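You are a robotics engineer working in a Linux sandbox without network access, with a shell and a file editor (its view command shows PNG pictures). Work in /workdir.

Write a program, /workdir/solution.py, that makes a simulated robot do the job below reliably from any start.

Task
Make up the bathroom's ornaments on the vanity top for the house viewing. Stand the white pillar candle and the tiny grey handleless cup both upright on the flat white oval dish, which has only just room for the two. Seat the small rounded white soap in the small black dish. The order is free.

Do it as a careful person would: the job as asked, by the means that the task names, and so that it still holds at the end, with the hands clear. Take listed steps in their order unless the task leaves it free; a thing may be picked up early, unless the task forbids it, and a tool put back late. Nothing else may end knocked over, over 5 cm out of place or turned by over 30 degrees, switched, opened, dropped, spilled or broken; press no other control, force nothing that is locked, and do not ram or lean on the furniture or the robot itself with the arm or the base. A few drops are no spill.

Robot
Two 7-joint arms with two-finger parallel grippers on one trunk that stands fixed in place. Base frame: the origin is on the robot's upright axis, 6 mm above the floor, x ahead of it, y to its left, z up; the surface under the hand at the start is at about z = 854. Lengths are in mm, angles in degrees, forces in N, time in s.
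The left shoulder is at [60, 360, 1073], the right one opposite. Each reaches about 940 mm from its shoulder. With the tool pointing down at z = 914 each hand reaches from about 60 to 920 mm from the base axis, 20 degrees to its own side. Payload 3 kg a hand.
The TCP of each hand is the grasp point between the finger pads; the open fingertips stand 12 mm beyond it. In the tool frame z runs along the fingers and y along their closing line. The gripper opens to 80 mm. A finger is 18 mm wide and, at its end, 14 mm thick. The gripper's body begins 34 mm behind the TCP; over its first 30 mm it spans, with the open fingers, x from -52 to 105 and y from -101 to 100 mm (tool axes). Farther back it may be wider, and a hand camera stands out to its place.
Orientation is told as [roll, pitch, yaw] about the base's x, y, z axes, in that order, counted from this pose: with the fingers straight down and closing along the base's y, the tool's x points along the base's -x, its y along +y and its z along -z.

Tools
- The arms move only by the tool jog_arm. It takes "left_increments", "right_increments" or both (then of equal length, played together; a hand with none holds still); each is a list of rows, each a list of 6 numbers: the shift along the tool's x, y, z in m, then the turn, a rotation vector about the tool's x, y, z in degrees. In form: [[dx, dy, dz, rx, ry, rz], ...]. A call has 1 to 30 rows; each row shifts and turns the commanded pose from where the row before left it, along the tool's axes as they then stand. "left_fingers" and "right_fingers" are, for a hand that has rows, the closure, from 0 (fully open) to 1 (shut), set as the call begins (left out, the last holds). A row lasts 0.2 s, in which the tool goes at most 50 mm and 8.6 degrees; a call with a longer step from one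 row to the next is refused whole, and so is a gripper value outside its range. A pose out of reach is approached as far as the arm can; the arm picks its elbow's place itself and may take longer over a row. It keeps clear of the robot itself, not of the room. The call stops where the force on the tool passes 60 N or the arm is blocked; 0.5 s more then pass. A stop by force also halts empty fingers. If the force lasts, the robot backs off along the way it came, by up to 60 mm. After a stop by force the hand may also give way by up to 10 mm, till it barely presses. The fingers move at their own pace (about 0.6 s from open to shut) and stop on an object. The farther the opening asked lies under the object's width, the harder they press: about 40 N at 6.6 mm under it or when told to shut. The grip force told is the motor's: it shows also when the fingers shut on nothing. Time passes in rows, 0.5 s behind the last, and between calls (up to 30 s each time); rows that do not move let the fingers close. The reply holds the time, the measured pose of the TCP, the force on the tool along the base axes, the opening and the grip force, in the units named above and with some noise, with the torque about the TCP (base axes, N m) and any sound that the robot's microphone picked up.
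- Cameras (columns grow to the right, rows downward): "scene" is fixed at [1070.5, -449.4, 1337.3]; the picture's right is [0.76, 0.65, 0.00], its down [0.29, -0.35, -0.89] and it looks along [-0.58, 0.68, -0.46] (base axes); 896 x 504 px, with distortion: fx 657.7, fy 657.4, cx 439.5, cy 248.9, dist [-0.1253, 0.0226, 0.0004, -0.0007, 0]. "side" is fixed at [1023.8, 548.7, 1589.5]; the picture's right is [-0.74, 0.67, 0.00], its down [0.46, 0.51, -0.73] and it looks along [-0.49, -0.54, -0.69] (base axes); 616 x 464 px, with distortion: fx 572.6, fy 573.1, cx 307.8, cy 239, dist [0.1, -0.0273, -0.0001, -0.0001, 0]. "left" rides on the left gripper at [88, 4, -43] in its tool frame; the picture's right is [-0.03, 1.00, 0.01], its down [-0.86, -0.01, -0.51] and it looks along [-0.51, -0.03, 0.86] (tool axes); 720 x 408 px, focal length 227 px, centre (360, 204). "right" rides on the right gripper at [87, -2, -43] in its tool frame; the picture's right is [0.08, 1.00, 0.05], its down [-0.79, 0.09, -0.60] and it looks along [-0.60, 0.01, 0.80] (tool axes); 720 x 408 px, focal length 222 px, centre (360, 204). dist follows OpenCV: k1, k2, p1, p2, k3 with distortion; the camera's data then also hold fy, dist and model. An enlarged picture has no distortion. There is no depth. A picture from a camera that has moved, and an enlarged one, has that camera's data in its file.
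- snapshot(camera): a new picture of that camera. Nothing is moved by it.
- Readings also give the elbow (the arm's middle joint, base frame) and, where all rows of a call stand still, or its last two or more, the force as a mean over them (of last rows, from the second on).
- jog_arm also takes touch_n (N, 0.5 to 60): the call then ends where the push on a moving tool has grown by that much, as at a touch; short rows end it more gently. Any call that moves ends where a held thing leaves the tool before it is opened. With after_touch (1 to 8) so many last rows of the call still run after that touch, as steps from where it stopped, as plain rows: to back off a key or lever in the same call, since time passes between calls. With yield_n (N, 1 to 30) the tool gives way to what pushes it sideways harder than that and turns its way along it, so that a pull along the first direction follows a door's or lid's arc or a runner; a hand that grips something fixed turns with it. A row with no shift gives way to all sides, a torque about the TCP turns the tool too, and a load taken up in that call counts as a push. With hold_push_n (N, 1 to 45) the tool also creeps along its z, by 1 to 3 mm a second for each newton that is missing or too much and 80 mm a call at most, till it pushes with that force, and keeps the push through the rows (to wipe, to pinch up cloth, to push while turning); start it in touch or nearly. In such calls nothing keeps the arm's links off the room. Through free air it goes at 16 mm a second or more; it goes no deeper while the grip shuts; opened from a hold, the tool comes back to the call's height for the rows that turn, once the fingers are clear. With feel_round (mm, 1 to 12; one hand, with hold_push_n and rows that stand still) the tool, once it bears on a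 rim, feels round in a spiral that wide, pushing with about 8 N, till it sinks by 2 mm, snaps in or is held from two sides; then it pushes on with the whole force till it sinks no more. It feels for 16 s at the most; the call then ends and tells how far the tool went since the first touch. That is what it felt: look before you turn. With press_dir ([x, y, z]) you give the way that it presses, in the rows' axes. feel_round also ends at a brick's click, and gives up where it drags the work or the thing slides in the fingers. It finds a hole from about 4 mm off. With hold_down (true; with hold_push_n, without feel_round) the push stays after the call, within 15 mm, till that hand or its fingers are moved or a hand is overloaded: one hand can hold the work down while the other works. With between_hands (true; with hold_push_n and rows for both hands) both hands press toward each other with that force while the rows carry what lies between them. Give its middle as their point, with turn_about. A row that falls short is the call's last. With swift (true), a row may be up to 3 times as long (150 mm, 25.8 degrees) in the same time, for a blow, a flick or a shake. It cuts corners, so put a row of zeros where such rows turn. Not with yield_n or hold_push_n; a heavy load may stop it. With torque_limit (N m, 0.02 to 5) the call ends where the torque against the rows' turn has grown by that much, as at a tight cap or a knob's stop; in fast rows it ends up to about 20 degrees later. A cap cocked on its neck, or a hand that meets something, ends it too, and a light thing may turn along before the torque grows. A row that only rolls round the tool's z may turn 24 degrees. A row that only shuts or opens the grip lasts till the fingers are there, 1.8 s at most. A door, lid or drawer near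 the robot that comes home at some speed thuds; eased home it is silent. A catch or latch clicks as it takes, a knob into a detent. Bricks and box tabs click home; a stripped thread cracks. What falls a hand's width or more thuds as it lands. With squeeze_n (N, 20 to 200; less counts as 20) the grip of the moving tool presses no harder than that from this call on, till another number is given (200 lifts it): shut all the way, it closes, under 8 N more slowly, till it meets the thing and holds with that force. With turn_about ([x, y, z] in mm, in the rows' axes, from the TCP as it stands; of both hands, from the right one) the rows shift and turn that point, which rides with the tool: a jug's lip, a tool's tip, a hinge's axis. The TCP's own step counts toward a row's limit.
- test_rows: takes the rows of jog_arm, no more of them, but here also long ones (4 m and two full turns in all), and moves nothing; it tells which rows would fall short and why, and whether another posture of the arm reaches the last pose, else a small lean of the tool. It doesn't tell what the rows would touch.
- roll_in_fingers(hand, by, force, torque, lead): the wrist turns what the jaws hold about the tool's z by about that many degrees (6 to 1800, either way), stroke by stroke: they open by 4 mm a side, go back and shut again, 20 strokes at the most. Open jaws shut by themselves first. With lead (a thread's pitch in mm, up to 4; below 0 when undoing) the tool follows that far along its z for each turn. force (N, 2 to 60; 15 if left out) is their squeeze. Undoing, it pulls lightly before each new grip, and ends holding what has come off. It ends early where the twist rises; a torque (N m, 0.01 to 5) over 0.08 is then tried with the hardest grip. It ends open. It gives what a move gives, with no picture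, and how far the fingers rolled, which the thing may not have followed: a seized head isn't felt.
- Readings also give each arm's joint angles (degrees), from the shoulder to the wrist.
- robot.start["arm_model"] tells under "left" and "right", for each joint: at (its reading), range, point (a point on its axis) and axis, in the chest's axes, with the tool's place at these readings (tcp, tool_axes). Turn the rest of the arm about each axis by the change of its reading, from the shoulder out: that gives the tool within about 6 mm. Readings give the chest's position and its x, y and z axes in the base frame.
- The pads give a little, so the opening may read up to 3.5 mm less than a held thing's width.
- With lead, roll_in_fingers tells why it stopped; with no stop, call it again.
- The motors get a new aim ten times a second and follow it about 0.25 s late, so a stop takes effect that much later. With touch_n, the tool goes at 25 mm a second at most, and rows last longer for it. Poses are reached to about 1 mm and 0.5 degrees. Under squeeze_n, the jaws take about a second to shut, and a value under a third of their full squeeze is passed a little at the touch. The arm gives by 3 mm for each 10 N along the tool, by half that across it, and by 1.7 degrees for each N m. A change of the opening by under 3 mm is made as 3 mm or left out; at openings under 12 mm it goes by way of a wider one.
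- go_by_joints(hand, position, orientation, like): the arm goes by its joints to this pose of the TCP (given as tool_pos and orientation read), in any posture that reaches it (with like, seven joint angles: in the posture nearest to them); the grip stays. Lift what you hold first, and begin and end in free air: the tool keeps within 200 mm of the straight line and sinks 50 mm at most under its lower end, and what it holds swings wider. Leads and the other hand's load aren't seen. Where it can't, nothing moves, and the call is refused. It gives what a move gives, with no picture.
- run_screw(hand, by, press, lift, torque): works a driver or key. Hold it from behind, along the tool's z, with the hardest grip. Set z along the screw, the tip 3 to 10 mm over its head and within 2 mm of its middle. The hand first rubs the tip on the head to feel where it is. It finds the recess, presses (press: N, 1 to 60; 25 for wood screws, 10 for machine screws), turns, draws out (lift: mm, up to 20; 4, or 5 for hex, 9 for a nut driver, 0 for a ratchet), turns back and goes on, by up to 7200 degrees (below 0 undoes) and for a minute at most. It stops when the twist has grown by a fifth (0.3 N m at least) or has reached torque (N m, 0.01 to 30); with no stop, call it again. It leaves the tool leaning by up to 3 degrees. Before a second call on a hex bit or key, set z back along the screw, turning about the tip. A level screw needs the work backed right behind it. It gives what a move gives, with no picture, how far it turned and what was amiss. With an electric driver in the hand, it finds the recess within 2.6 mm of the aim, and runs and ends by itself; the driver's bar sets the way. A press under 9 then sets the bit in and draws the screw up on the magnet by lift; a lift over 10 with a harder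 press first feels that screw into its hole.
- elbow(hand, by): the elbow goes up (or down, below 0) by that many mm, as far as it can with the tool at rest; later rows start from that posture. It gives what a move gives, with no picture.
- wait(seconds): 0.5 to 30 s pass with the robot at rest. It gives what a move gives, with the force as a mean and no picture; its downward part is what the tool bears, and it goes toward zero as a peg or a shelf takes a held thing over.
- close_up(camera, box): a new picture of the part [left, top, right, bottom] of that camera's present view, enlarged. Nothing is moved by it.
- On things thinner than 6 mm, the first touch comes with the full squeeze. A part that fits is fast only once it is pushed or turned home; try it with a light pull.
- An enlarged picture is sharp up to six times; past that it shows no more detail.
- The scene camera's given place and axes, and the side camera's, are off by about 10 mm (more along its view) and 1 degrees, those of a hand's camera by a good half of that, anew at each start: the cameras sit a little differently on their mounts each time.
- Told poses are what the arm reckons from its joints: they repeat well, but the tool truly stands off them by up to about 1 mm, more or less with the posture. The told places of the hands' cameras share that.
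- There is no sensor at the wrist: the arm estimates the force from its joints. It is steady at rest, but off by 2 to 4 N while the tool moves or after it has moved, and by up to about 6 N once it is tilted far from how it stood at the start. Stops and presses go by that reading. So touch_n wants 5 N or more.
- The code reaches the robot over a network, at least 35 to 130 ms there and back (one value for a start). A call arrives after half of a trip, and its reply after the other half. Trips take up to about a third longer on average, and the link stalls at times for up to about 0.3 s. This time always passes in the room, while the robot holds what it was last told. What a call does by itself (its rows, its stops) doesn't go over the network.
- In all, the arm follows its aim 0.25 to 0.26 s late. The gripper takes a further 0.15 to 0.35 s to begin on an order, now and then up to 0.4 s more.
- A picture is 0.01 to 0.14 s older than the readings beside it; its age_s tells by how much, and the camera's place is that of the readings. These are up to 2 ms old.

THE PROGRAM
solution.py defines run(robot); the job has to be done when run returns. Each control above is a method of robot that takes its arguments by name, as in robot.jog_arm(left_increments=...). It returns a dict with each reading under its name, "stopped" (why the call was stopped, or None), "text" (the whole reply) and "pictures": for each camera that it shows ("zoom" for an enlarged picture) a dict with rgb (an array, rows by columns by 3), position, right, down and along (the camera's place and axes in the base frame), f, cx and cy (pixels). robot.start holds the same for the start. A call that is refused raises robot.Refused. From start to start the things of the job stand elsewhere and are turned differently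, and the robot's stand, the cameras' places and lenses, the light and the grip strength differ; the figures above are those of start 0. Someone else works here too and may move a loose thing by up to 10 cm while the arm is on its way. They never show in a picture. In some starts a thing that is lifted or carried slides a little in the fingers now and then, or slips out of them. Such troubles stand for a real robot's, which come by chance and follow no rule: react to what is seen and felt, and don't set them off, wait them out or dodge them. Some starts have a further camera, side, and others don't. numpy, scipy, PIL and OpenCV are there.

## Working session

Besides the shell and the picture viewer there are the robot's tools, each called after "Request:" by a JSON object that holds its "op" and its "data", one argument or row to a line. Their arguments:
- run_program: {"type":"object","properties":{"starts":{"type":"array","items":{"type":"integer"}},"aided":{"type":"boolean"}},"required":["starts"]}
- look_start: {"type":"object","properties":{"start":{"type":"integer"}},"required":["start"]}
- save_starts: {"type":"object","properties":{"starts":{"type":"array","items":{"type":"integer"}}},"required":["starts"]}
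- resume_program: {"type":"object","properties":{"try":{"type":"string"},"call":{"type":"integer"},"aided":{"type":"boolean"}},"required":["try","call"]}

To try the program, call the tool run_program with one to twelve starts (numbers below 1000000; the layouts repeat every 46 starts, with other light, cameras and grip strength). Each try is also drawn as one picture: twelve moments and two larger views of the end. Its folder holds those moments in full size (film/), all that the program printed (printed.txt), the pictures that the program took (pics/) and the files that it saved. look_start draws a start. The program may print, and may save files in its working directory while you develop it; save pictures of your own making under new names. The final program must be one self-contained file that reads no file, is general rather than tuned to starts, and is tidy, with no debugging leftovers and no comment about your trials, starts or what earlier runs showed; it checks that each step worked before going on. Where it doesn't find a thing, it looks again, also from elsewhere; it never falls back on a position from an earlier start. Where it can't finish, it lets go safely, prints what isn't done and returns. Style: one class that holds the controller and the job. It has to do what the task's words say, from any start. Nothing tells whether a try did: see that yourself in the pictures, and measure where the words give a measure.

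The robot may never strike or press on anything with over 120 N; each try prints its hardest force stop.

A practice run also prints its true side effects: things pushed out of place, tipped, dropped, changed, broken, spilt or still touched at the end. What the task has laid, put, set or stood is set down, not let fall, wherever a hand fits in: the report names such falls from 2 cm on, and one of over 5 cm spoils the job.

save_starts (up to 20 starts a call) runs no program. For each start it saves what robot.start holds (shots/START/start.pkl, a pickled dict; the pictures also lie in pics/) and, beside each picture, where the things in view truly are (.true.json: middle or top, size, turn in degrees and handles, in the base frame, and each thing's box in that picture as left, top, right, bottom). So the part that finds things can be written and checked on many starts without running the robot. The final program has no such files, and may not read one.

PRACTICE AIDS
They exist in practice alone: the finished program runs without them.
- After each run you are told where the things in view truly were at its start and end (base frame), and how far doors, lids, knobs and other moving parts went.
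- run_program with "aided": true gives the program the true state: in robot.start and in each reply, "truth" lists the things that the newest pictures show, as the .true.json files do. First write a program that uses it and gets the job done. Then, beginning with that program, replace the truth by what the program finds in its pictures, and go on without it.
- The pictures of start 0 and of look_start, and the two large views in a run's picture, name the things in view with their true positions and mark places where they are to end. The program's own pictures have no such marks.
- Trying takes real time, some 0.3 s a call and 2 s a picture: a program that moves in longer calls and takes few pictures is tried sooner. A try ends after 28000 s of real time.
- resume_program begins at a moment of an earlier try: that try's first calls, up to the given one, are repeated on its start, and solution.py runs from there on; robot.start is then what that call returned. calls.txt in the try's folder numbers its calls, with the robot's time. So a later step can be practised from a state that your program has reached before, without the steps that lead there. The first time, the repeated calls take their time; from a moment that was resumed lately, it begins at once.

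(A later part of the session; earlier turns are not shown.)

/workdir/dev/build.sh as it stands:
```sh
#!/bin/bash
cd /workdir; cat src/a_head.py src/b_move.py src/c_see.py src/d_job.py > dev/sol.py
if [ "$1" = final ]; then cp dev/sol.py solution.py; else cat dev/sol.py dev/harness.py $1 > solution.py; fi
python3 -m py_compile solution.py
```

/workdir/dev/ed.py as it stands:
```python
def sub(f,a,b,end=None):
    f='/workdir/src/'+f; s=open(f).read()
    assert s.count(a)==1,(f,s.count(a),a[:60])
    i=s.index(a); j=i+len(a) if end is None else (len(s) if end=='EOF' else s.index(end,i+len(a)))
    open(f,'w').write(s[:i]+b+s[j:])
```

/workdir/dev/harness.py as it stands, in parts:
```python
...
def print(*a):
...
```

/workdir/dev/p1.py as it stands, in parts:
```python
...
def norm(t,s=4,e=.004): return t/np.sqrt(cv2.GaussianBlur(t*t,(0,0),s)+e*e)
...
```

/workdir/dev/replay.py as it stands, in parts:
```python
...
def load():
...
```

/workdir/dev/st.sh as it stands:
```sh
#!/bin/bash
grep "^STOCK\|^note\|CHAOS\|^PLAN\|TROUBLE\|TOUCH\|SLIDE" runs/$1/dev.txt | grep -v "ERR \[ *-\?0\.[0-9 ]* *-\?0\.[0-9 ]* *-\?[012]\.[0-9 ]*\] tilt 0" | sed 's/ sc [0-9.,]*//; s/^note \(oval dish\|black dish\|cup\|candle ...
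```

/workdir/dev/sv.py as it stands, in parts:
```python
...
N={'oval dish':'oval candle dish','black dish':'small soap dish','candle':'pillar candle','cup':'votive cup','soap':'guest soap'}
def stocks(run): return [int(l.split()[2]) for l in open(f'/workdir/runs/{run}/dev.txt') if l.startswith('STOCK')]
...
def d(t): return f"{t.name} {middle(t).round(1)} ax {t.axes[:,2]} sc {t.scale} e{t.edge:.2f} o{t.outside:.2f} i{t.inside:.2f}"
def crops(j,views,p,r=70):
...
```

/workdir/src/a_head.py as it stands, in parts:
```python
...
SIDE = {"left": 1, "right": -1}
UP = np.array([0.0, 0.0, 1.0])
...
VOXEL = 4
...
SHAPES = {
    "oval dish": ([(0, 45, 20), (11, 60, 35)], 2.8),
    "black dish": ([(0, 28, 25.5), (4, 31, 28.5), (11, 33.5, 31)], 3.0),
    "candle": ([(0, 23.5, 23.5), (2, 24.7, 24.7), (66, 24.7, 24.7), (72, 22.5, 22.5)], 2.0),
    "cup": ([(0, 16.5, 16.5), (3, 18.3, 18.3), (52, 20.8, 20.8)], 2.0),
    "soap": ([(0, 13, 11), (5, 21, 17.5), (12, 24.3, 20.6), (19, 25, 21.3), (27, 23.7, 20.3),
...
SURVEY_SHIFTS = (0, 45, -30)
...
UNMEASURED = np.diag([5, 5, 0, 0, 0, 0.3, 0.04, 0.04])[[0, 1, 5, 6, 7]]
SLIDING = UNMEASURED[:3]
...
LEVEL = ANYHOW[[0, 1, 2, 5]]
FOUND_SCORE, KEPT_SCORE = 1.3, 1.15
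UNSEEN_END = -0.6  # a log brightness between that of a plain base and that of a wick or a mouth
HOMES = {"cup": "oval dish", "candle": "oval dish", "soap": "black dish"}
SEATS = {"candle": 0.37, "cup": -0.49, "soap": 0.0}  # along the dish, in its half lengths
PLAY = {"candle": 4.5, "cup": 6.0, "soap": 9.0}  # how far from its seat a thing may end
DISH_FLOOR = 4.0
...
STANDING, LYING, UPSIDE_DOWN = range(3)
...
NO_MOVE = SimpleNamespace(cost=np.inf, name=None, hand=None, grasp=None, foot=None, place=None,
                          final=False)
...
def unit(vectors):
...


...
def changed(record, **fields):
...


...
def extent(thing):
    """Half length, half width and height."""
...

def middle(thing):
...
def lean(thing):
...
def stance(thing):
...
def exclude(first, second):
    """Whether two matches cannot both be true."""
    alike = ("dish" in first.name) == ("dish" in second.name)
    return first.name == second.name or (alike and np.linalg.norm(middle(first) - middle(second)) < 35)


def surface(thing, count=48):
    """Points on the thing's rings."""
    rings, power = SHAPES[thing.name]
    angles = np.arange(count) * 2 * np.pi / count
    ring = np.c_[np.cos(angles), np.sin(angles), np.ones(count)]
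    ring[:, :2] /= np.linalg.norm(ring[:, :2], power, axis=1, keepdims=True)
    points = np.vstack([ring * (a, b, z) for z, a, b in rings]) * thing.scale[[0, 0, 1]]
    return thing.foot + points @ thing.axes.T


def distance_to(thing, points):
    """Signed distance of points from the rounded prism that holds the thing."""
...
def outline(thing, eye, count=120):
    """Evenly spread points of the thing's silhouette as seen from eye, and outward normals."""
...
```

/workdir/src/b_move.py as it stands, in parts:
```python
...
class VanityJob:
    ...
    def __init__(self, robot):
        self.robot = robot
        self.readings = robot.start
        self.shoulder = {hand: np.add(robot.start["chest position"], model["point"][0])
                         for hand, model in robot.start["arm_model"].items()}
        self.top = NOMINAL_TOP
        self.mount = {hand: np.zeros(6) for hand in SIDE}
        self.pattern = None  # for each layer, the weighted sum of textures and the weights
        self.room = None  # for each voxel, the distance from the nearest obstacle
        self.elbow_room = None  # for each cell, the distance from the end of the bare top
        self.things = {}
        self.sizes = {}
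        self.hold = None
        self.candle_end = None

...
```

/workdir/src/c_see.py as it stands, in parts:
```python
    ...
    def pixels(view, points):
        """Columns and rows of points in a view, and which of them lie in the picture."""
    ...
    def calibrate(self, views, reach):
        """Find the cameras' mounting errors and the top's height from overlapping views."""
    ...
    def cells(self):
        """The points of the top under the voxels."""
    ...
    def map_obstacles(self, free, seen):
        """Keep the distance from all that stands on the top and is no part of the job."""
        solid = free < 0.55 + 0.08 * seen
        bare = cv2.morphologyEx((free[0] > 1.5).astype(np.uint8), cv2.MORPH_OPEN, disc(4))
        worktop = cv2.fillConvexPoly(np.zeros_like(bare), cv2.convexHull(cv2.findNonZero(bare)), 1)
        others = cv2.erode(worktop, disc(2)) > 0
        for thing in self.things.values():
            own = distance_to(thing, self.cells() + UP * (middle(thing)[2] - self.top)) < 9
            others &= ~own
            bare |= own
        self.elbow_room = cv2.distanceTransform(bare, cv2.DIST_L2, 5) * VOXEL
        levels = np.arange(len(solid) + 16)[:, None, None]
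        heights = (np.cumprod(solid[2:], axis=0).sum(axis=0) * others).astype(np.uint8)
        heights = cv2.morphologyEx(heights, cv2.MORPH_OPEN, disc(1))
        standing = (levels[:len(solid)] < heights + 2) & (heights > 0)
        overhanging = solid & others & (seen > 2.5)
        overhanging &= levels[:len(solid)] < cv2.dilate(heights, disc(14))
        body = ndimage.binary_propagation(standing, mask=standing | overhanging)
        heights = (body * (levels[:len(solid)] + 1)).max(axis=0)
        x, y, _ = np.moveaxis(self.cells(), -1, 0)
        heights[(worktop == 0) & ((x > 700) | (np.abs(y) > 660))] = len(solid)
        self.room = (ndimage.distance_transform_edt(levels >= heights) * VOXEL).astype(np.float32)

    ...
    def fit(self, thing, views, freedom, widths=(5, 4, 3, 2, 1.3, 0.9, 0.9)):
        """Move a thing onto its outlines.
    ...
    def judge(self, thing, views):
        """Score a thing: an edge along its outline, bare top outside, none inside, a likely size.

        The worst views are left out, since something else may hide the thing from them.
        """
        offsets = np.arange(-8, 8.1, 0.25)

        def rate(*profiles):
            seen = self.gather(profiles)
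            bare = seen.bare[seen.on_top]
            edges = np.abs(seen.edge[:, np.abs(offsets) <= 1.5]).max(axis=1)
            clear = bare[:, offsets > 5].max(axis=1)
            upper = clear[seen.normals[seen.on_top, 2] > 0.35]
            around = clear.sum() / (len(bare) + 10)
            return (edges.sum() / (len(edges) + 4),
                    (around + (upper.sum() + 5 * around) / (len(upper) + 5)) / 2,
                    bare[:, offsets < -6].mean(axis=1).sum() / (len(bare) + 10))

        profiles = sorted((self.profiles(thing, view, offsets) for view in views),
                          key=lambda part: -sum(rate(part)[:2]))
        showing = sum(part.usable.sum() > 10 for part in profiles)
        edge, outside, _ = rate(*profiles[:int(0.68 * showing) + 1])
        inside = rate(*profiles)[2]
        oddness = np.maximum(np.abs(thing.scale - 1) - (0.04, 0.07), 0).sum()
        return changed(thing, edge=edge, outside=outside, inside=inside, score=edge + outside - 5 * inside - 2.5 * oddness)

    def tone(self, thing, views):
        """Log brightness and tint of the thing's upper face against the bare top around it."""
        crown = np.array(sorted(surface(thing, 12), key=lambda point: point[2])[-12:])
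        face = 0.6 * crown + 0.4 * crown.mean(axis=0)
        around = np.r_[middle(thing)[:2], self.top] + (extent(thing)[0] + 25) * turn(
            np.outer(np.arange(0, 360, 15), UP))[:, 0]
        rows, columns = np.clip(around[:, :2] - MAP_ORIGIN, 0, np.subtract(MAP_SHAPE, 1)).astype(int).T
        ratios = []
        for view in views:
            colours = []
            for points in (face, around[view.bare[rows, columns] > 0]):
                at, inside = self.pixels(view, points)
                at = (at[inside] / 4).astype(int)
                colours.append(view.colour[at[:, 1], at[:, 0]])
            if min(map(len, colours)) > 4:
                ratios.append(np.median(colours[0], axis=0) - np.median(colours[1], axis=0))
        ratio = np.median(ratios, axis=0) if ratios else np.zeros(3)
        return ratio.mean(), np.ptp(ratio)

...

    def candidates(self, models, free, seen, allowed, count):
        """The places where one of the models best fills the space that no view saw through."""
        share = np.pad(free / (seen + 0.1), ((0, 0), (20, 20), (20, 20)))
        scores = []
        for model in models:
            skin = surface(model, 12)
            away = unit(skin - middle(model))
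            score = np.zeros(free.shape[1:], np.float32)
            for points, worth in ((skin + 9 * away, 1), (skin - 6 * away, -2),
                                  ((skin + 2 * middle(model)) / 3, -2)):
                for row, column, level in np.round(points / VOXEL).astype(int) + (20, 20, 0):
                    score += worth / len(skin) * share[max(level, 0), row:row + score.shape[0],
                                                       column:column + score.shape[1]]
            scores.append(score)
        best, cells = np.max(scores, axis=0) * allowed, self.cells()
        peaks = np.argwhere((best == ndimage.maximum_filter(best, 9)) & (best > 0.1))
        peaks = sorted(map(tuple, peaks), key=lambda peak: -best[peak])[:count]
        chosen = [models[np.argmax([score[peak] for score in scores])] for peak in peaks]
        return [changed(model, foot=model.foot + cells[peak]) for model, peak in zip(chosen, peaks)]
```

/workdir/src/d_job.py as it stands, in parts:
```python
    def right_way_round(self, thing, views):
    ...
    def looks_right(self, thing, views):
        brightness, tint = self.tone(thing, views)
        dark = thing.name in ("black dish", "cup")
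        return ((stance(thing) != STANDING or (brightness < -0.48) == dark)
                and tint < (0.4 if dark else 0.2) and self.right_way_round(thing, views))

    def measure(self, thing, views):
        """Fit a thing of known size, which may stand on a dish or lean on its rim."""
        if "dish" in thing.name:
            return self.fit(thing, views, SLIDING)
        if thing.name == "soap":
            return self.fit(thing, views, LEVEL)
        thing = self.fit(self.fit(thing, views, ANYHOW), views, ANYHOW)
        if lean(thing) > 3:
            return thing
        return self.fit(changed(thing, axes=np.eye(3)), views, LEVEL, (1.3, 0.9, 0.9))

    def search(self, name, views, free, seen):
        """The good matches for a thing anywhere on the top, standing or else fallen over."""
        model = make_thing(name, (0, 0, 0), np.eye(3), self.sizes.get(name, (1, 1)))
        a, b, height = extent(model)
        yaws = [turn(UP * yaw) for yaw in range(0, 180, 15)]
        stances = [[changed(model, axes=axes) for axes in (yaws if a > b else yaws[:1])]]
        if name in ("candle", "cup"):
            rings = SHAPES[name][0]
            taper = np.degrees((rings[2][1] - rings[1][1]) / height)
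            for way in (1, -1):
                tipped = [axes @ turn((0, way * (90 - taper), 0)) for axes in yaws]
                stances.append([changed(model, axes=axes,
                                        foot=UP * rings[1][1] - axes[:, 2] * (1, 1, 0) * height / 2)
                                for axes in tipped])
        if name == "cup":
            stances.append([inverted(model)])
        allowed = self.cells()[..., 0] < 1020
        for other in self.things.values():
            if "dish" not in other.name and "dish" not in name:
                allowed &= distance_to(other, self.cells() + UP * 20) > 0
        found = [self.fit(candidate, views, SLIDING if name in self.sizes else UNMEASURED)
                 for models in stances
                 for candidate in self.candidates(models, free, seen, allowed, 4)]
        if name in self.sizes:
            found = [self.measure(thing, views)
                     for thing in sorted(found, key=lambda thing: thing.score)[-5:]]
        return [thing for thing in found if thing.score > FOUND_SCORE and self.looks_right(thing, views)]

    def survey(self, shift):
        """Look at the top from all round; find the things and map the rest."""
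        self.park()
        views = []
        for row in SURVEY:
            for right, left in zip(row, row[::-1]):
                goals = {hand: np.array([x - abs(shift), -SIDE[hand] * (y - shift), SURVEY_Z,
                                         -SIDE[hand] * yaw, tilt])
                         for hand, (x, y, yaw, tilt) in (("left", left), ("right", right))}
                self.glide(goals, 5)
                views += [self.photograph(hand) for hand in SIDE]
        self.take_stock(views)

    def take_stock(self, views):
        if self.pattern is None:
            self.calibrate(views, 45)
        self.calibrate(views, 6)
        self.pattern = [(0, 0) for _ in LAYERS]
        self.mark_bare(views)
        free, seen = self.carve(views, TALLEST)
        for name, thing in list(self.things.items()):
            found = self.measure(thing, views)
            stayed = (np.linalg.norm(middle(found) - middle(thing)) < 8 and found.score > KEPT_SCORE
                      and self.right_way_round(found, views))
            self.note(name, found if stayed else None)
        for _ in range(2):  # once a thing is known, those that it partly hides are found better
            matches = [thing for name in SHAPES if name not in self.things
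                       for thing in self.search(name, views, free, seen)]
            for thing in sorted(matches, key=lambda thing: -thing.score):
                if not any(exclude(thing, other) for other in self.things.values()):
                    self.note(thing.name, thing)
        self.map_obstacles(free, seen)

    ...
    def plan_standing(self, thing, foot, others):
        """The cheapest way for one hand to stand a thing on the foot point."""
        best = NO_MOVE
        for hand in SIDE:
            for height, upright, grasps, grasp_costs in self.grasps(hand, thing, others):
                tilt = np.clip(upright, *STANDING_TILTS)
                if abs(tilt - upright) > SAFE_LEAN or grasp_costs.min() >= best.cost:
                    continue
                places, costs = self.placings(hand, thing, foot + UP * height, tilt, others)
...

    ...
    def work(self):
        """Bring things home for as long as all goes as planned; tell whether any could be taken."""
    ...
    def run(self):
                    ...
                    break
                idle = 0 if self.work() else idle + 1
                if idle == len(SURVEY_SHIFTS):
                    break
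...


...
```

```bash
cd /workdir/dev; cat > e_.py <<'E'
from ed import sub
sub('a_head.py','''    alike = ("dish" in first.name) == ("dish" in second.name)
''','''    spacing = (35, 0, 55)[("dish" in first.name) + ("dish" in second.name)]
    return first.name == second.name or np.linalg.norm(middle(first) - middle(second)) < spacing


''',end='def surface(')
sub('b_move.py','''        self.things = {}
''','''        self.once_bare = False  # for each cell, whether a thing can have got there
        self.things = {}
''')
sub('c_see.py','''        levels = np.arange(len(solid) + 16)''','''        self.once_bare |= bare > 0
        levels = np.arange(len(solid) + 16)''')
sub('c_see.py','''        face = 0.6 * crown + 0.4 * crown.mean(axis=0)
''','''        face = crown + (0.1 if "dish" in thing.name else 0.4) * (crown.mean(axis=0) - crown)
''')
sub('d_job.py','''        allowed = self.cells()[..., 0] < 1020
''','''        known = name in self.sizes
        allowed = (self.cells()[..., 0] < 1020) & (self.once_bare if known else True)
        for other in self.things.values():
            if ("dish" in other.name) == ("dish" in name):
                allowed &= distance_to(other, self.cells() + UP * (middle(other)[2] - self.top)) > 12
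        found = [self.fit(candidate, views, SLIDING if known else UNMEASURED) for models in stances
                 for candidate in self.candidates(models, free, seen, allowed, 4)]
        if known:
            found = [self.measure(thing, views)
                     for thing in sorted(found, key=lambda thing: thing.score)[-5:]]
        return [thing for thing in found if thing.score > (KNOWN_SCORE if known else FIRST_SCORE)
                and self.looks_right(thing, views)]

''',end='    def survey(')
sub('a_head.py','FOUND_SCORE, KEPT_SCORE = 1.3, 1.15','FIRST_SCORE, KNOWN_SCORE = 1.3, 1.15  # what a match needs, for a new thing and for a known one')
sub('d_job.py','KEPT_SCORE','KNOWN_SCORE')
sub('d_job.py','for _ in range(2):  # once','for _ in range(3):  # once')
E
python3 e_.py; ./build.sh dev/chaos2.py; cat > chain.py <<'E'
"""chain.py run [k...] : take_stock over a run's surveys in turn; prints only what is wrong"""
from sv import *
import time
run=sys.argv[1]; ks=list(map(int,sys.argv[2:])) or range(len(stocks(run))); os.makedirs('/tmp/ch',exist_ok=True)
KEEP=('things','sizes','once_bare','top','mount')
for k in ks:
    j,views,T=survey(run,k)
    if k: vars(j).update(pickle.load(open(f'/tmp/ch/{run}_{k-1}.pkl','rb'))); j.pattern=0
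    if os.environ.get('V'):
        f=j.fit
        def g(t,*a):
            r=f(t,*a)
            if os.environ['V'] in t.name: print('   ',len(a[1]),middle(t).round(),d(r),round(r.score,2),np.array(j.tone(r,views)),j.looks_right(r,views))
            return r
        j.fit=g
    t=time.time(); j.take_stock(views); o=f'{run} {k} {time.time()-t:.0f}s'
    pickle.dump({a:vars(j)[a] for a in KEEP},open(f'/tmp/ch/{run}_{k}.pkl','wb'))
    for n in SHAPES:
        u=T[N[n]]; t=j.things.get(n)
        if t is None: o+=f" | {n} MISSING {u['centre']} t{u['tilt']}"
        elif np.linalg.norm((middle(t)-u['centre'])*(1,1,.5))>3.2 or (n!='soap' and abs(lean(t)-u['tilt'])>3) or t.score<1.3: o+=f" | {n} err {(middle(t)-u['centre']).round()} lean {lean(t):.0f}/{u['tilt']} s{t.score:.2f}"
    print(o,flush=True); del views,j
E
export OMP_NUM_THREADS=1 OPENBLAS_NUM_THREADS=1; ( (python3 chain.py 013_start47; python3 chain.py 013_start53) > /tmp/o1 2>&1 & (python3 chain.py 013_start49; python3 chain.py 013_start51) >/tmp/o2 2>&1; wait); cat /tmp/o1 /tmp/o2
```

```text
013_start47 0 18s
013_start47 1 14s
013_start47 2 15s
013_start47 3 20s
013_start47 4 11s
013_start47 5 11s | soap err [ 4.  2. -2.] lean 0/77 s1.45
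013_start47 6 11s | soap err [  0.  10. -10.] lean 0/0 s1.26
013_start47 7 8s | soap err [ -0.  10. -11.] lean 0/0 s1.53
013_start47 8 8s | soap err [ -1.  10. -11.] lean 0/0 s1.47
013_start47 9 8s | soap err [  1.  10. -12.] lean 0/0 s1.54
013_start53 0 17s
013_start53 1 16s
013_start53 2 18s | oval dish MISSING [648.0, 96.0, 869.0] t0
013_start53 3 22s | oval dish MISSING [647.0, 87.0, 869.0] t0 | candle MISSING [632.0, 75.0, 910.0] t14 | cup err [-1.  1.  1.] lean 18/17 s1.29
013_start53 4 26s | oval dish MISSING [647.0, 87.0, 869.0] t0 | candle MISSING [632.0, 75.0, 910.0] t14 | cup err [-1.  1.  0.] lean 18/17 s1.27
013_start53 5 26s | oval dish MISSING [647.0, 87.0, 869.0] t0 | candle MISSING [632.0, 75.0, 910.0] t14 | cup err [-1.  1.  0.] lean 18/17 s1.27
013_start53 6 25s | oval dish MISSING [647.0, 87.0, 869.0] t0 | candle MISSING [632.0, 75.0, 910.0] t14
013_start53 7 19s | oval dish MISSING [647.0, 87.0, 869.0] t0 | cup err [-1.  1.  0.] lean 18/17 s1.26
013_start53 8 10s | oval dish MISSING [647.0, 87.0, 869.0] t0
013_start49 0 18s
013_start49 1 27s | black dish MISSING [748.0, -293.0, 870.0] t0 | cup err [-1.  1.  1.] lean 3/0 s1.53 | soap MISSING [626.0, -357.0, 883.0] t0
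013_start49 2 24s | black dish err [-0.  0.  1.] lean 0/0 s1.22 | candle err [-1.  1. -0.] lean 0/0 s1.22 | cup err [ 2. -6.  4.] lean 176/86 s1.24 | soap MISSING [626.0, -357.0, 883.0] t0
013_start49 3 26s | oval dish err [-1. -0. -0.] lean 0/0 s1.22 | black dish MISSING [748.0, -293.0, 870.0] t0 | cup err [ 4. -7.  5.] lean 163/87 s1.26 | soap MISSING [626.0, -357.0, 883.0] t0
013_start49 4 29s | black dish err [-0. -1.  1.] lean 0/0 s1.18 | cup err [ 2. -6.  7.] lean 169/87 s1.23 | soap err [-1.  0.  0.] lean 0/0 s1.27
013_start49 5 39s | oval dish err [-1. -0.  1.] lean 0/0 s1.24 | black dish MISSING [748.0, -293.0, 870.0] t0 | cup MISSING [750.0, 68.0, 887.0] t87 | soap MISSING [626.0, -357.0, 883.0] t0
013_start49 6 36s | oval dish err [-1. -1.  1.] lean 0/0 s1.21 | black dish MISSING [748.0, -293.0, 870.0] t0 | candle err [-1.  0. -1.] lean 14/12 s1.22 | cup MISSING [754.0, 62.0, 887.0] t87 | soap err [-2.  1. -1.] lean 0/0 s1.18
013_start49 7 38s | oval dish err [-0. -0.  1.] lean 0/0 s1.16 | black dish err [-1. -0.  1.] lean 0/0 s1.18 | cup MISSING [759.0, 55.0, 887.0] t87 | soap err [ 14. 384.  -3.] lean 0/77 s1.30
013_start49 8 36s | oval dish err [-1. -1.  1.] lean 0/0 s1.18 | black dish MISSING [748.0, -281.0, 870.0] t0 | candle err [-1.  1. -1.] lean 12/11 s1.15 | cup MISSING [762.0, 47.0, 887.0] t87 | soap MISSING [745.0, -283.0, 888.0] t77
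013_start49 9 28s | oval dish err [-1. -0.  1.] lean 0/0 s1.18 | black dish MISSING [748.0, -281.0, 870.0] t0 | candle err [-1.  1. -0.] lean 3/0 s1.24 | cup MISSING [763.0, 42.0, 887.0] t87 | soap MISSING [745.0, -283.0, 888.0] t77
013_start49 10 22s | black dish MISSING [748.0, -281.0, 870.0] t0 | cup err [-12. -12.  -7.] lean 86/87 s1.29 | soap MISSING [745.0, -283.0, 888.0] t77
013_start49 11 10s | black dish err [ 0. -1.  0.] lean 0/0 s1.27 | cup err [-12. -14. -12.] lean 81/87 s1.35
013_start51 0 16s
013_start51 1 14s
013_start51 2 14s
013_start51 3 12s
013_start51 4 14s
013_start51 5 10s
013_start51 6 8s
013_start51 7 8s
```

```bash
cd /workdir/dev; sed -i "s/; j.pattern=0$/; j.pattern=0; [j.correct(v,j.mount[v.hand]) for v in views]/" chain.py; export OMP_NUM_THREADS=1 OPENBLAS_NUM_THREADS=1; ( (python3 chain.py 013_start53; python3 chain.py 013_start47 0 1 2 3 4 5 6 7) > /tmp/o1 2>&1 & (python3 chain.py 013_start49) >/tmp/o2 2>&1; wait); cat /tmp/o1 /tmp/o2 | grep '|'
```

```text
013_start53 3 15s | oval dish MISSING [647.0, 87.0, 869.0] t0
013_start53 4 13s | oval dish MISSING [647.0, 87.0, 869.0] t0
013_start53 5 12s | oval dish MISSING [647.0, 87.0, 869.0] t0
013_start53 6 13s | oval dish MISSING [647.0, 87.0, 869.0] t0
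013_start53 7 11s | oval dish MISSING [647.0, 87.0, 869.0] t0
013_start53 8 11s | oval dish MISSING [647.0, 87.0, 869.0] t0
013_start47 5 11s | soap err [ 4.  2. -2.] lean 0/77 s1.45
013_start47 6 11s | soap err [-0. 10. -9.] lean 0/0 s1.29
013_start47 7 8s | soap err [ -1.  10. -11.] lean 0/0 s1.54
013_start49 2 14s | cup err [  2. -13.  -9.] lean 94/86 s1.33
013_start49 3 18s | cup err [ 5. -7.  1.] lean 163/87 s1.36
013_start49 4 24s | cup err [ 3. -5.  4.] lean 169/87 s1.19
013_start49 5 31s | cup MISSING [750.0, 68.0, 887.0] t87
013_start49 6 35s | oval dish err [-1. -0. -0.] lean 0/0 s1.24 | cup MISSING [754.0, 62.0, 887.0] t87
013_start49 7 38s | oval dish err [ 0. -0.  0.] lean 0/0 s1.23 | cup MISSING [759.0, 55.0, 887.0] t87
013_start49 8 28s | oval dish err [-1. -0.  0.] lean 0/0 s1.22 | cup err [-0. -6. -1.] lean 167/87 s1.27
013_start49 9 9s | cup err [-0. -6. -0.] lean 165/87 s1.17
013_start49 10 27s | cup MISSING [763.0, 42.0, 887.0] t87
013_start49 11 25s | cup MISSING [763.0, 42.0, 887.0] t87
```

```bash
cd /workdir/dev; cat > e_.py <<'E'
from ed import sub
sub('c_see.py','    def candidates(','''    def contrast(self, thing, shifts, views):
        """How well the thing's outlines part light from dark, for each of many shifts of it."""
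        total, count = 0, 1
        for view in views:
            points, normals = outline(thing, view.eye, 32)
            at, inside = self.pixels(view, points + shifts[..., None, None, :]
                                     + np.multiply.outer((-2.5, 2.5), normals))
            columns, rows = np.moveaxis(at / 4, -1, 0).astype(int)
            step = np.ptp(view.colour[rows, columns, 1], axis=-2) * inside.all(axis=-2)
            total += (step / (step + 0.1)).sum(axis=-1)
            count += inside.all(axis=-2).sum(axis=-1)
        return total / count

    def candidates(self, models, views, share, allowed):
        """The likeliest places for one of the models, given the share of the views that see
        through each voxel: none should within it, and many round it."""
        share, cells = np.pad(share, ((0, 0), (20, 20), (20, 20))), self.cells()
        scores = np.zeros((len(models), *allowed.shape), np.float32)
        for model, score in zip(models, scores):
            skin = surface(model, 12)
            away = unit(skin - middle(model))
            for points, worth in ((skin + 9 * away, 1), (skin - 6 * away, -2),
                                  ((skin + 2 * middle(model)) / 3, -2)):
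                for row, column, level in np.round(points / VOXEL).astype(int) + (20, 20, 0):
                    score += worth / len(skin) * share[max(level, 0), row:row + score.shape[0],
                                                       column:column + score.shape[1]]
        scores *= allowed
        best, found = scores.max(axis=0), []
        peaks = np.argwhere((best == ndimage.maximum_filter(best, 9)) & (best > 0.1))
        for row, column in sorted(map(tuple, peaks), key=lambda peak: -best[peak])[:4]:
            near = np.s_[max(row - 5, 0):row + 6, max(column - 5, 0):column + 7]
            shifts, tries = cells[near].reshape(-1, 3) - cells[row, column], []
            for (model, score), lift in product(zip(models, scores), (0, 6)):
                if not lift or "dish" not in model.name:
                    thing = changed(model, foot=model.foot + cells[row, column] + UP * lift)
                    worth = score[near].ravel() + 3 * self.contrast(thing, shifts, views)
                    tries.append(changed(thing, foot=thing.foot + shifts[worth.argmax()], score=worth.max()))
            found.append(max(tries, key=lambda thing: thing.score))
        return found
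''',end='EOF')
sub('c_see.py','column + 7]','column + 6]')
sub('d_job.py','def search(self, name, views, free, seen):','def search(self, name, views, share):')
sub('d_job.py','self.search(name, views, free, seen)]','self.search(name, views, free / (seen + 0.1))]')
sub('d_job.py','        found = [self.fit(candidate, views, SLIDING if known','''        found = [self.measure(thing, views) if known else self.fit(thing, views, UNMEASURED)
                 for models in stances for thing in self.candidates(models, views, share, allowed)]
''',end='        return [thing for thing in found')
sub('c_see.py','''            for (model, score), lift in product(zip(models, scores), (0, 6)):
''','''            for model, score in zip(models, scores):
                thing = changed(model, foot=model.foot + cells[row, column])
                worth = score[near].ravel() + 3 * self.contrast(thing, shifts, views)
                tries.append(changed(thing, foot=thing.foot + shifts[worth.argmax()], score=worth.max()))
''',end='            found.append(max(')
sub('d_job.py','''        known = name in self.sizes
''','''        known = name in self.sizes
        if known and name in HOMES:
            stances = [models + [changed(model, foot=model.foot + UP * 1.5 * DISH_FLOOR)
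                                 for model in models] for models in stances]
''')
E
python3 e_.py; ./build.sh dev/chaos2.py; export OMP_NUM_THREADS=1 OPENBLAS_NUM_THREADS=1; ( (python3 chain.py 013_start53 0 1 2 3 4 5; python3 chain.py 013_start47 0 1 2 3 4 5 6 7) > /tmp/o1 2>&1 & (python3 chain.py 013_start49) >/tmp/o2 2>&1; wait); cat /tmp/o1 /tmp/o2 | grep '|\| 0 \|rror'
```

```text
013_start53 0 20s
013_start53 3 17s | oval dish MISSING [647.0, 87.0, 869.0] t0
013_start53 4 12s | oval dish MISSING [647.0, 87.0, 869.0] t0
013_start53 5 12s | oval dish MISSING [647.0, 87.0, 869.0] t0
013_start47 0 22s
013_start47 3 27s | cup err [  87. -209.  -22.] lean 66/0 s1.64
013_start47 4 11s | cup err [  89. -211.  -23.] lean 66/0 s1.64
013_start49 0 20s
013_start49 4 26s | cup err [   9. -370.  -14.] lean 84/87 s1.46
013_start49 5 15s | cup err [  -2. -355.  -15.] lean 83/87 s1.46
013_start49 6 16s | oval dish err [-1. -0. -0.] lean 0/0 s1.24 | cup err [  -6. -349.  -15.] lean 82/87 s1.43
013_start49 7 29s | oval dish err [ 0. -0.  0.] lean 0/0 s1.23 | cup err [-0. -1.  0.] lean 89/87 s1.16
```

```bash
cd /workdir/dev; cat > e_.py <<'E'
from ed import sub
sub('c_see.py','''        return changed(thing, edge=edge, outside=outside, inside=inside, score=edge + outside - 5 * inside - 2.5 * oddness)
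''','''        sunk = max(self.top - 2 - surface(thing)[:, 2].min(), 0)
        return changed(thing, edge=edge, outside=outside, inside=inside,
                       score=edge + outside - 5 * inside - 2.5 * oddness - 0.06 * sunk)
''')
E
python3 e_.py; ./build.sh dev/chaos2.py; export OMP_NUM_THREADS=1 OPENBLAS_NUM_THREADS=1; V=oval python3 chain.py 013_start53 3 | cut -c1-170 | sed 's/ ax .*\] e/ e/' & cat > x4.py <<'E'
from sv import *
rows=[]
for run,k in (('013_start53',3),('013_start49',6)):
    j,views,T=survey(run,k); j.calibrate(views,45); j.calibrate(views,6)
    p=np.array(T['oval candle dish']['centre'])+(0,0,15); views.sort(key=lambda v:np.linalg.norm(v.eye-p))
    c=crops(j,views,p,85)[:8]; rows.append(np.hstack(c+[c[0]*0]*(8-len(c))))
cv2.imwrite('/tmp/a.png',np.vstack(rows))
E
python3 x4.py; wait
```

```text
    3 [648.  96. 869.] oval dish [646.1  87.7 868.9] e0.72 o0.58 i0.00 1.3 [-0.49  0.02] False
    3 [650.  86. 869.] oval dish [646.1  87.7 869.2] e0.72 o0.57 i0.00 1.29 [-0.49  0.02] False
    3 [650.  86. 869.] oval dish [646.1  87.8 869.2] e0.83 o0.93 i0.00 1.76 [-0.5   0.01] False
    3 [650.  86. 869.] oval dish [646.1  87.8 869.2] e0.83 o0.93 i0.00 1.76 [-0.5   0.01] False
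013_start53 3 18s | oval dish MISSING [647.0, 87.0, 869.0] t0
```

View /tmp/a.png

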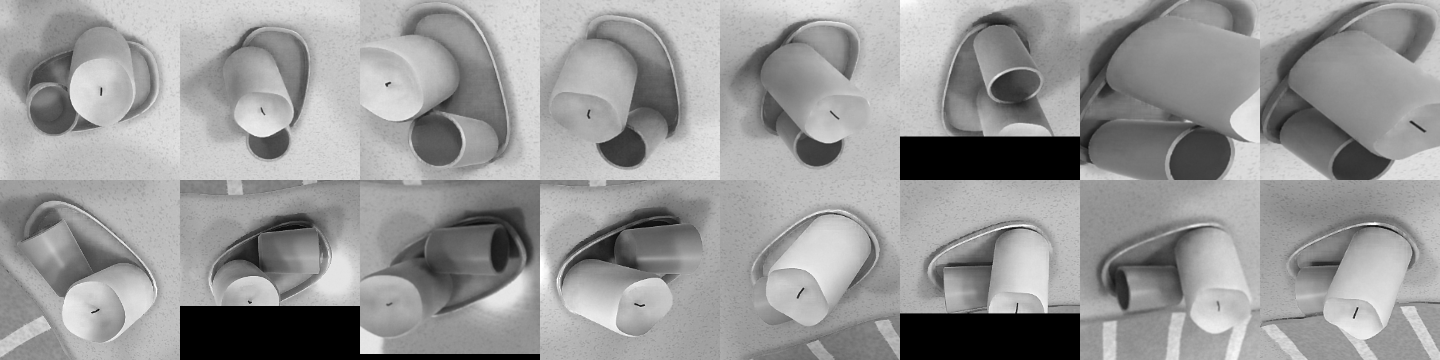

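```bash
cd /workdir/dev; cat > e_.py <<'E'
from ed import sub
sub('d_job.py','''        dark = thing.name in ("black dish", "cup")
''','''        dark = thing.name == "black dish" or (thing.name == "cup" and stance(thing) == STANDING)
        toned = (brightness < -0.45 and tint < 0.4) if dark else (brightness > -0.85 and tint < 0.2)
        return toned and self.right_way_round(thing, views)

''',end='    def measure(')
E
python3 e_.py; ./build.sh dev/chaos2.py; export OMP_NUM_THREADS=1 OPENBLAS_NUM_THREADS=1; ( (python3 chain.py 013_start53 3 4; python3 chain.py 013_start47 2 3 4 5 6 7;python3 chain.py 012_start16 0 1 2 3 4 5 6) > /tmp/o1 2>&1 & (python3 chain.py 013_start49 2 3 4 5 6 7 8 9 10) >/tmp/o2 2>&1; wait); cat /tmp/o1 /tmp/o2 | grep '|\| 0 \|rror'
```

```text
013_start53 3 17s | oval dish err [-1.  1.  0.] lean 0/0 s1.29
012_start16 0 20s
013_start49 7 28s | oval dish err [ 0. -0.  0.] lean 0/0 s1.23 | cup err [-0. -1.  0.] lean 89/87 s1.16
```

```bash
cd /workdir/dev; cat > e_.py <<'E'
from ed import sub
sub('d_job.py','''                idle = 0 if self.work() else idle + 1
''','''                ready = len(self.things) == len(SHAPES) or idle == len(SURVEY_SHIFTS) - 1
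                idle = 0 if ready and self.work() else idle + 1
''')
sub('d_job.py','''        best = NO_MOVE
        for hand in SIDE:
''','''        best = NO_MOVE
        if any(distance_to(other, foot + np.outer((10, 30, 50), UP)).min() < extent(thing)[0] - 1
               for other in others if other.name in HOMES):
            return best
        for hand in SIDE:
''')
sub('a_head.py','"cup": 6.0','"cup": 5.5')
E
python3 e_.py; ./build.sh dev/chaos2.py; timeout 200 python3 replay.py ../runs/013_start51 | grep "PLAN\|rror\|diverg" | head -3 | cut -c1-150
```

```text
/workdir/runs/013_start51 diverged close_up vs wait
PLAN cup left 1.9 [665.6 269.9 883.6 -62.1   0. ] foot [767.2 126.4 853.8] place None True took 1
PLAN cup left 2.2 [670.2 357.6 883.  -60.8   0. ] foot [767.2 126.4 854.1] place None True took 1
```

Request:
{"op": "run_program", "data": {
  "starts": [47,49,53,50],
  "aided": true
}}

```text
start 47: the program ran to its end; ended at 958 s after 1318 calls; force stops 0; side effects: none; picture: runs/014_start47/film.png
truly, at the start (base frame, mm): pillar candle middle [763.0, 293.0, 908.0], turned -74.0 degrees; oval candle dish middle [691.0, 155.0, 875.0], turned -36.0 degrees; votive cup middle [700.0, 21.0, 895.0], turned 77.0 degrees; guest soap middle [808.0, -190.0, 888.0], turned 50.0 degrees; guest soap dish top [803.0, -84.0, 873.0], turned 79.0 degrees; body lotion pump bottle pump middle [648.0, -114.0, 1068.0], slid to -0.0 (shut 0.0, open 13.0); body lotion pump bottle middle [640.0, -120.0, 958.0], turned -141.0 degrees; measuring jug middle [927.0, 434.0, 942.0], turned -46.0 degrees; small soap dish middle [803.0, -84.0, 875.0], turned 79.0 degrees
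truly, at the end (base frame, mm): pillar candle middle [670.0, 163.0, 912.0], turned -76.0 degrees; oval candle dish middle [687.0, 151.0, 875.0], turned -34.0 degrees; votive cup middle [713.0, 135.0, 899.0], turned -138.0 degrees; guest soap middle [798.0, -69.0, 894.0], turned 11.0 degrees; guest soap dish top [796.0, -70.0, 873.0], turned 80.0 degrees; fan switch middle [342.0, -773.0, 1203.0], turned to -7.0 degrees (shut -7.0, open 7.0)
truly, parts that move: body lotion pump bottle pump slides from 0 (shut) to 13 (open) mm: -0 at the start, -0 to -0 on the way, -0 at the end; fan switch turns from -7 (shut) to 7 (open) degrees: -7 at the start, -7 to -7 on the way, -7 at the end; hair dryer switch slides from 0 (shut) to 18 (open) mm: -0 at the start, -0 to -0 on the way, -0 at the end; top left vanity drawer slides from 0 (shut) to 615 (open) mm: 0 at the start, 0 to 0 on the way, 0 at the end; spray bottle trigger turns from 0 (shut) to 20 (open) degrees: -0 at the start, -0 to -0 on the way, -0 at the end; second left vanity drawer slides from 0 (shut) to 615 (open) mm: 0 at the start, 0 to 0 on the way, 0 at the end; top right vanity drawer slides from 0 (shut) to 615 (open) mm: 0 at the start, 0 to 0 on the way, 0 at the end; second right vanity drawer slides from 0 (shut) to 615 (open) mm: 0 at the start, 0 to 0 on the way, 0 at the end
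Looking again: the oval dish is not where it should be.
Looking again: the cup is not where it should be.
Looking again: dropped.
Looking again: dropped.
Looking again: the black dish is not where it should be.
Looking again: dropped.

start 49: the program ran to its end; ended at 657 s after 944 calls; force stops 0; side effects: none; picture: runs/014_start49/film.png
truly, at the start (base frame, mm): pillar candle middle [577.0, 21.0, 902.0], turned -14.0 degrees; oval candle dish middle [707.0, 75.0, 870.0], turned 124.0 degrees; votive cup middle [692.0, 200.0, 890.0], turned -4.0 degrees; guest soap middle [626.0, -357.0, 883.0], turned 42.0 degrees; guest soap dish top [748.0, -293.0, 868.0], turned 3.0 degrees; lid middle [601.0, -146.0, 1066.0], turned 143.0 degrees; mouthwash bottle middle [601.0, -146.0, 971.0], turned 143.0 degrees; small soap dish middle [748.0, -293.0, 870.0], turned 3.0 degrees; measuring jug middle [912.0, 362.0, 937.0], turned -31.0 degrees; sponge middle [796.0, 521.0, 880.0]
truly, at the end (base frame, mm): pillar candle middle [723.0, 68.0, 906.0], turned 164.0 degrees; oval candle dish middle [711.0, 87.0, 870.0], turned 119.0 degrees; votive cup middle [698.0, 112.0, 894.0], turned 15.0 degrees; guest soap middle [749.0, -311.0, 887.0], turned 39.0 degrees; guest soap dish top [748.0, -306.0, 868.0], turned 2.0 degrees; fan switch middle [210.0, -813.0, 1197.0], turned to -7.0 degrees (shut -7.0, open 7.0); lid middle [601.0, -146.0, 1066.0], turned 143.0 degrees
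truly, parts that move: spray bottle trigger turns from 0 (shut) to 20 (open) degrees: -0 at the start, -0 to -0 on the way, -0 at the end; hair dryer switch slides from 0 (shut) to 18 (open) mm: -0 at the start, -0 to -0 on the way, -0 at the end; top left vanity drawer slides from 0 (shut) to 615 (open) mm: 0 at the start, 0 to 0 on the way, 0 at the end; second left vanity drawer slides from 0 (shut) to 615 (open) mm: 0 at the start, 0 to 0 on the way, 0 at the end; top right vanity drawer slides from 0 (shut) to 615 (open) mm: 0 at the start, 0 to 0 on the way, 0 at the end; second right vanity drawer slides from 0 (shut) to 615 (open) mm: 0 at the start, 0 to 0 on the way, 0 at the end; fan switch turns from -7 (shut) to 7 (open) degrees: -7 at the start, -7 to -7 on the way, -7 at the end
Looking again: the oval dish is not where it should be.
Looking again: dropped.
Looking again: the candle is not where it should be.
Looking again: dropped.

start 53: the program ran to its end; ended at 1154 s after 1515 calls; force stops 0; side effects: none; picture: runs/014_start53/film.png
truly, at the start (base frame, mm): pillar candle middle [883.0, -61.0, 901.0], turned 76.0 degrees; oval candle dish middle [638.0, 97.0, 869.0], turned -8.0 degrees; votive cup middle [641.0, 326.0, 889.0], turned 109.0 degrees; guest soap middle [733.0, -128.0, 882.0], turned 125.0 degrees; guest soap dish top [850.0, 28.0, 867.0], turned 100.0 degrees; junior shampoo bottle flip lid middle [737.0, 448.0, 1063.0], turned to -0.0 degrees (shut 0.0, open 150.0); junior shampoo bottle middle [737.0, 447.0, 960.0], turned 135.0 degrees; hair dryer middle [996.0, -276.0, 893.0], turned 94.0 degrees; hair dryer cord middle [882.0, -488.0, 870.0]
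truly, at the end (base frame, mm): pillar candle middle [627.0, 76.0, 905.0], turned -123.0 degrees; oval candle dish middle [649.0, 78.0, 869.0], turned 10.0 degrees; votive cup middle [674.0, 85.0, 893.0], turned 31.0 degrees; guest soap middle [849.0, 55.0, 887.0], turned 174.0 degrees; guest soap dish top [848.0, 57.0, 867.0], turned 101.0 degrees; fan switch middle [296.0, -699.0, 1196.0], turned to -7.0 degrees (shut -7.0, open 7.0); junior shampoo bottle flip lid middle [737.0, 448.0, 1063.0], turned to -0.0 degrees (shut 0.0, open 150.0); junior shampoo bottle middle [737.0, 447.0, 960.0], turned 135.0 degrees
truly, parts that move: junior shampoo bottle flip lid turns from 0 (shut) to 150 (open) degrees: -0 at the start, -0 to -0 on the way, -0 at the end; hair dryer switch slides from 0 (shut) to 18 (open) mm: -0 at the start, -0 to -0 on the way, -0 at the end; top left vanity drawer slides from 0 (shut) to 615 (open) mm: 0 at the start, 0 to 0 on the way, 0 at the end; top right vanity drawer slides from 0 (shut) to 615 (open) mm: 0 at the start, 0 to 0 on the way, 0 at the end; spray bottle trigger turns from 0 (shut) to 20 (open) degrees: -0 at the start, -0 to -0 on the way, -0 at the end; second left vanity drawer slides from 0 (shut) to 615 (open) mm: 0 at the start, 0 to 0 on the way, 0 at the end; third left vanity drawer slides from 0 (shut) to 615 (open) mm: 0 at the start, 0 to 0 on the way, 0 at the end; second right vanity drawer slides from 0 (shut) to 615 (open) mm: 0 at the start, 0 to 0 on the way, 0 at the end
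Looking again: the oval dish is not where it should be.
Looking again: dropped.
Looking again: dropped.
Looking again: the black dish is not where it should be.
Looking again: dropped.

start 50: the program ran to its end; ended at 901 s after 1133 calls; force stops 0; side effects: none; picture: runs/014_start50/film.png
truly, at the start (base frame, mm): pillar candle middle [647.0, -16.0, 901.0], turned 75.0 degrees; oval candle dish middle [733.0, 119.0, 868.0], turned 29.0 degrees; votive cup middle [587.0, 150.0, 888.0], turned -22.0 degrees; guest soap middle [771.0, -109.0, 881.0], turned -137.0 degrees; guest soap dish top [687.0, -83.0, 866.0], turned -168.0 degrees; shampoo cap middle [673.0, -263.0, 1073.0], turned -133.0 degrees; shampoo bottle middle [673.0, -263.0, 970.0], turned -133.0 degrees; lid middle [720.0, 370.0, 953.0], turned -100.0 degrees; pill bottle middle [720.0, 370.0, 910.0], turned -100.0 degrees; small soap dish middle [687.0, -83.0, 868.0], turned -168.0 degrees
truly, at the end (base frame, mm): pillar candle middle [711.0, 106.0, 905.0], turned 66.0 degrees; oval candle dish middle [732.0, 116.0, 868.0], turned 30.0 degrees; votive cup middle [758.0, 131.0, 892.0], turned -95.0 degrees; guest soap middle [685.0, -85.0, 889.0], turned 135.0 degrees; guest soap dish top [685.0, -85.0, 866.0], turned -169.0 degrees; shampoo cap middle [673.0, -263.0, 1073.0], turned -133.0 degrees; lid middle [720.0, 370.0, 953.0], turned -100.0 degrees; shampoo bottle middle [673.0, -263.0, 970.0], turned -133.0 degrees; pill bottle middle [720.0, 370.0, 910.0], turned -100.0 degrees
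truly, parts that move: hair dryer switch slides from 0 (shut) to 18 (open) mm: -0 at the start, -0 to -0 on the way, -0 at the end; spray bottle trigger turns from 0 (shut) to 20 (open) degrees: -0 at the start, -0 to -0 on the way, -0 at the end; top left vanity drawer slides from 0 (shut) to 615 (open) mm: 0 at the start, 0 to 0 on the way, 0 at the end; second left vanity drawer slides from 0 (shut) to 615 (open) mm: 0 at the start, 0 to 0 on the way, 0 at the end; right vanity cupboard door turns from 0 (shut) to 94 (open) degrees: 0 at the start, 0 to 0 on the way, 0 at the end; top right vanity drawer slides from 0 (shut) to 615 (open) mm: 0 at the start, 0 to 0 on the way, 0 at the end; second right vanity drawer slides from 0 (shut) to 615 (open) mm: 0 at the start, 0 to 0 on the way, 0 at the end
Looking again: the oval dish is not where it should be.
Looking again: dropped.
Looking again: dropped.
Looking again: the black dish is not where it should be.
Looking again: the right hand fell short: stopped in row 17 (right hand): the arm was blocked (forearm on something outside); the commanded pose is now the measured one.
Looking again: dropped.
```

```bash
cd /workdir; python3 dev/rep.py runs/014_* | cut -c1-110; grep -v "^note" runs/014_start50/dev.txt | grep -B14 -A6 "TROUBLE.*blocked" | grep -v "T held" | sed 's/ F \[[^]]*\]//; s/ sc [0-9.,]*//' | cut -c1-175;  dev/st.sh 014_start49 | grep -v "lean 0.0.*tilt 0" | sed -n 7,22p | cut -c1-105
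```

```text
014_start47 candle (21,0,37) t0 cup (31,1,24) t0 soap (1,-2,19) t108 | surveys 8 minconf (0.28, 'oval') rise [
014_start49 candle (22,-1,36) t0 cup (28,-1,24) t0 soap (1,-5,17) t0 | surveys 6 minconf (0.3, 'oval') rise [0
014_start50 candle (23,2,37) t0 cup (30,-0,24) t0 soap (0,0,21) t38 | surveys 7 minconf (0.34, 'oval') rise [0
014_start53 candle (22,2,36) t0 cup (26,3,24) t0 soap (2,-1,18) t77 | surveys 9 minconf (0.47, 'oval') rise [0
  ROUTE load rows 18 len 165 direct 165 rise 0 risk 0.2 took 0.2
   #677 561.3 r n22 [617.2, 45.8, 912.5] [-0.1, -20.1, -20.2] gap 47.8 30.4  
   #678 562.3 elbow r [-109.2, -36.5, 144.2, 103.2, 4.3, 36.4, 59.4] -> [-114.2, -34.6, 149.8, 103.3, -1.8, 36.3, 63.2] [ 0.1 -0.2  0.2] None
   #679 565.6 r n16 [617.6, 45.8, 882.2] [-0.1, -20.1, -19.7] gap 47.8 30.4 stopped in row 12 (right hand): the force on the tool changed by as mu 
  TOUCH True [ 0.1  0.3 -0.1]
   #680 567.3 r n5 [617.6, 45.7, 882.1] [-0.1, -20.1, -19.7] gap 64.8 0.1  
   #681 570.3 r n12 [617.1, 45.6, 956.8] [0.4, -20.3, -19.9] gap 64.8 0.0  
   #682 572.7 r n8 [618.0, 45.5, 1175.6] [-0.2, -20.1, -19.7] gap 64.8 0.1  
   #683 576.9 l n17 [380.7, 469.6, 1175.6] [0.1, 0.0, -0.1] gap 62.4 0.1 stopped in row 17 (right hand): the arm was blocked (forearm on someth ['the right forearm leant on so
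   #683 576.9 r n17 [385.3, -456.4, 1173.1] [0.3, -0.8, -0.3] gap 64.8 0.1 stopped in row 17 (right hand): the arm was blocked (forearm on someth ['the right forearm leant on 
TROUBLE Looking again: the right hand fell short: stopped in row 17 (right hand): the arm was blocked (forearm on something outside); the commanded pose is now the measured on
   #685 583.8 go_by_joints r [-129.9, 64.6, 137.4, 136.8, -38.3, 98.3, 22.2] -> [-18.2, -40.3, -0.6, 140.3, -0.4, 80.2, -18.8] [-1.2 -2.5  0. ] None
STOCK at 803
  cand black dish mid [686.4 -83.5 867.2] yaw 13 lean 0.0 e0.90 o0.95 i0.00 s1.84 tone -1.19 0.11 True
  cand soap mid [618.3  45.2 878.1] yaw 92 lean 0.0 e0.63 o0.96 i0.00 s1.58 tone 0.03 0.02 True
top 861.8 took 13 cup True [30.6  0.3  4. ] candle True [-22.8   1.7   4.1] soap False [-38.4 140.5  -1.5]
PLAN soap right 1.2 [618.3  45.2 883.   92.  -10. ] foot [686.4 -83.5 865.8] place None True took 0
note oval dish None
PLAN cup left 3.0 [ 622.6 297.2 897. -181.1 0. ] foot [690.3 100.1 868.2] True 
CHAOS drop cup [15.7 1.3 0. ]
: dropped.
STOCK at 433
note oval dish None
PLAN cup left 3.3 [ 695.5 97.5 910.2 -161.5 0. ] foot [699.4 111.6 868.2] True 
 TOUCH True [ 0.1 0.4 -0.2]
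PLAN candle left 2.5 [577. 21.8 918.8 -60.5 0. ] foot [725.2 66.8 868.2] True 
: the candle is not where it should be.
STOCK at 617
PLAN candle left 2.8 [576.9 21.8 919.1 -48.2 0. ] foot [725.2 66.9 868.2] True 
CHAOS drop candle [ 17.6 -10.4 0. ]
: dropped.
STOCK at 770
PLAN soap right 2.5 [ 625.7 -356.4 887.2 -46.9 20. ] foot [ 747.9 -292.7 868.4] True 
```

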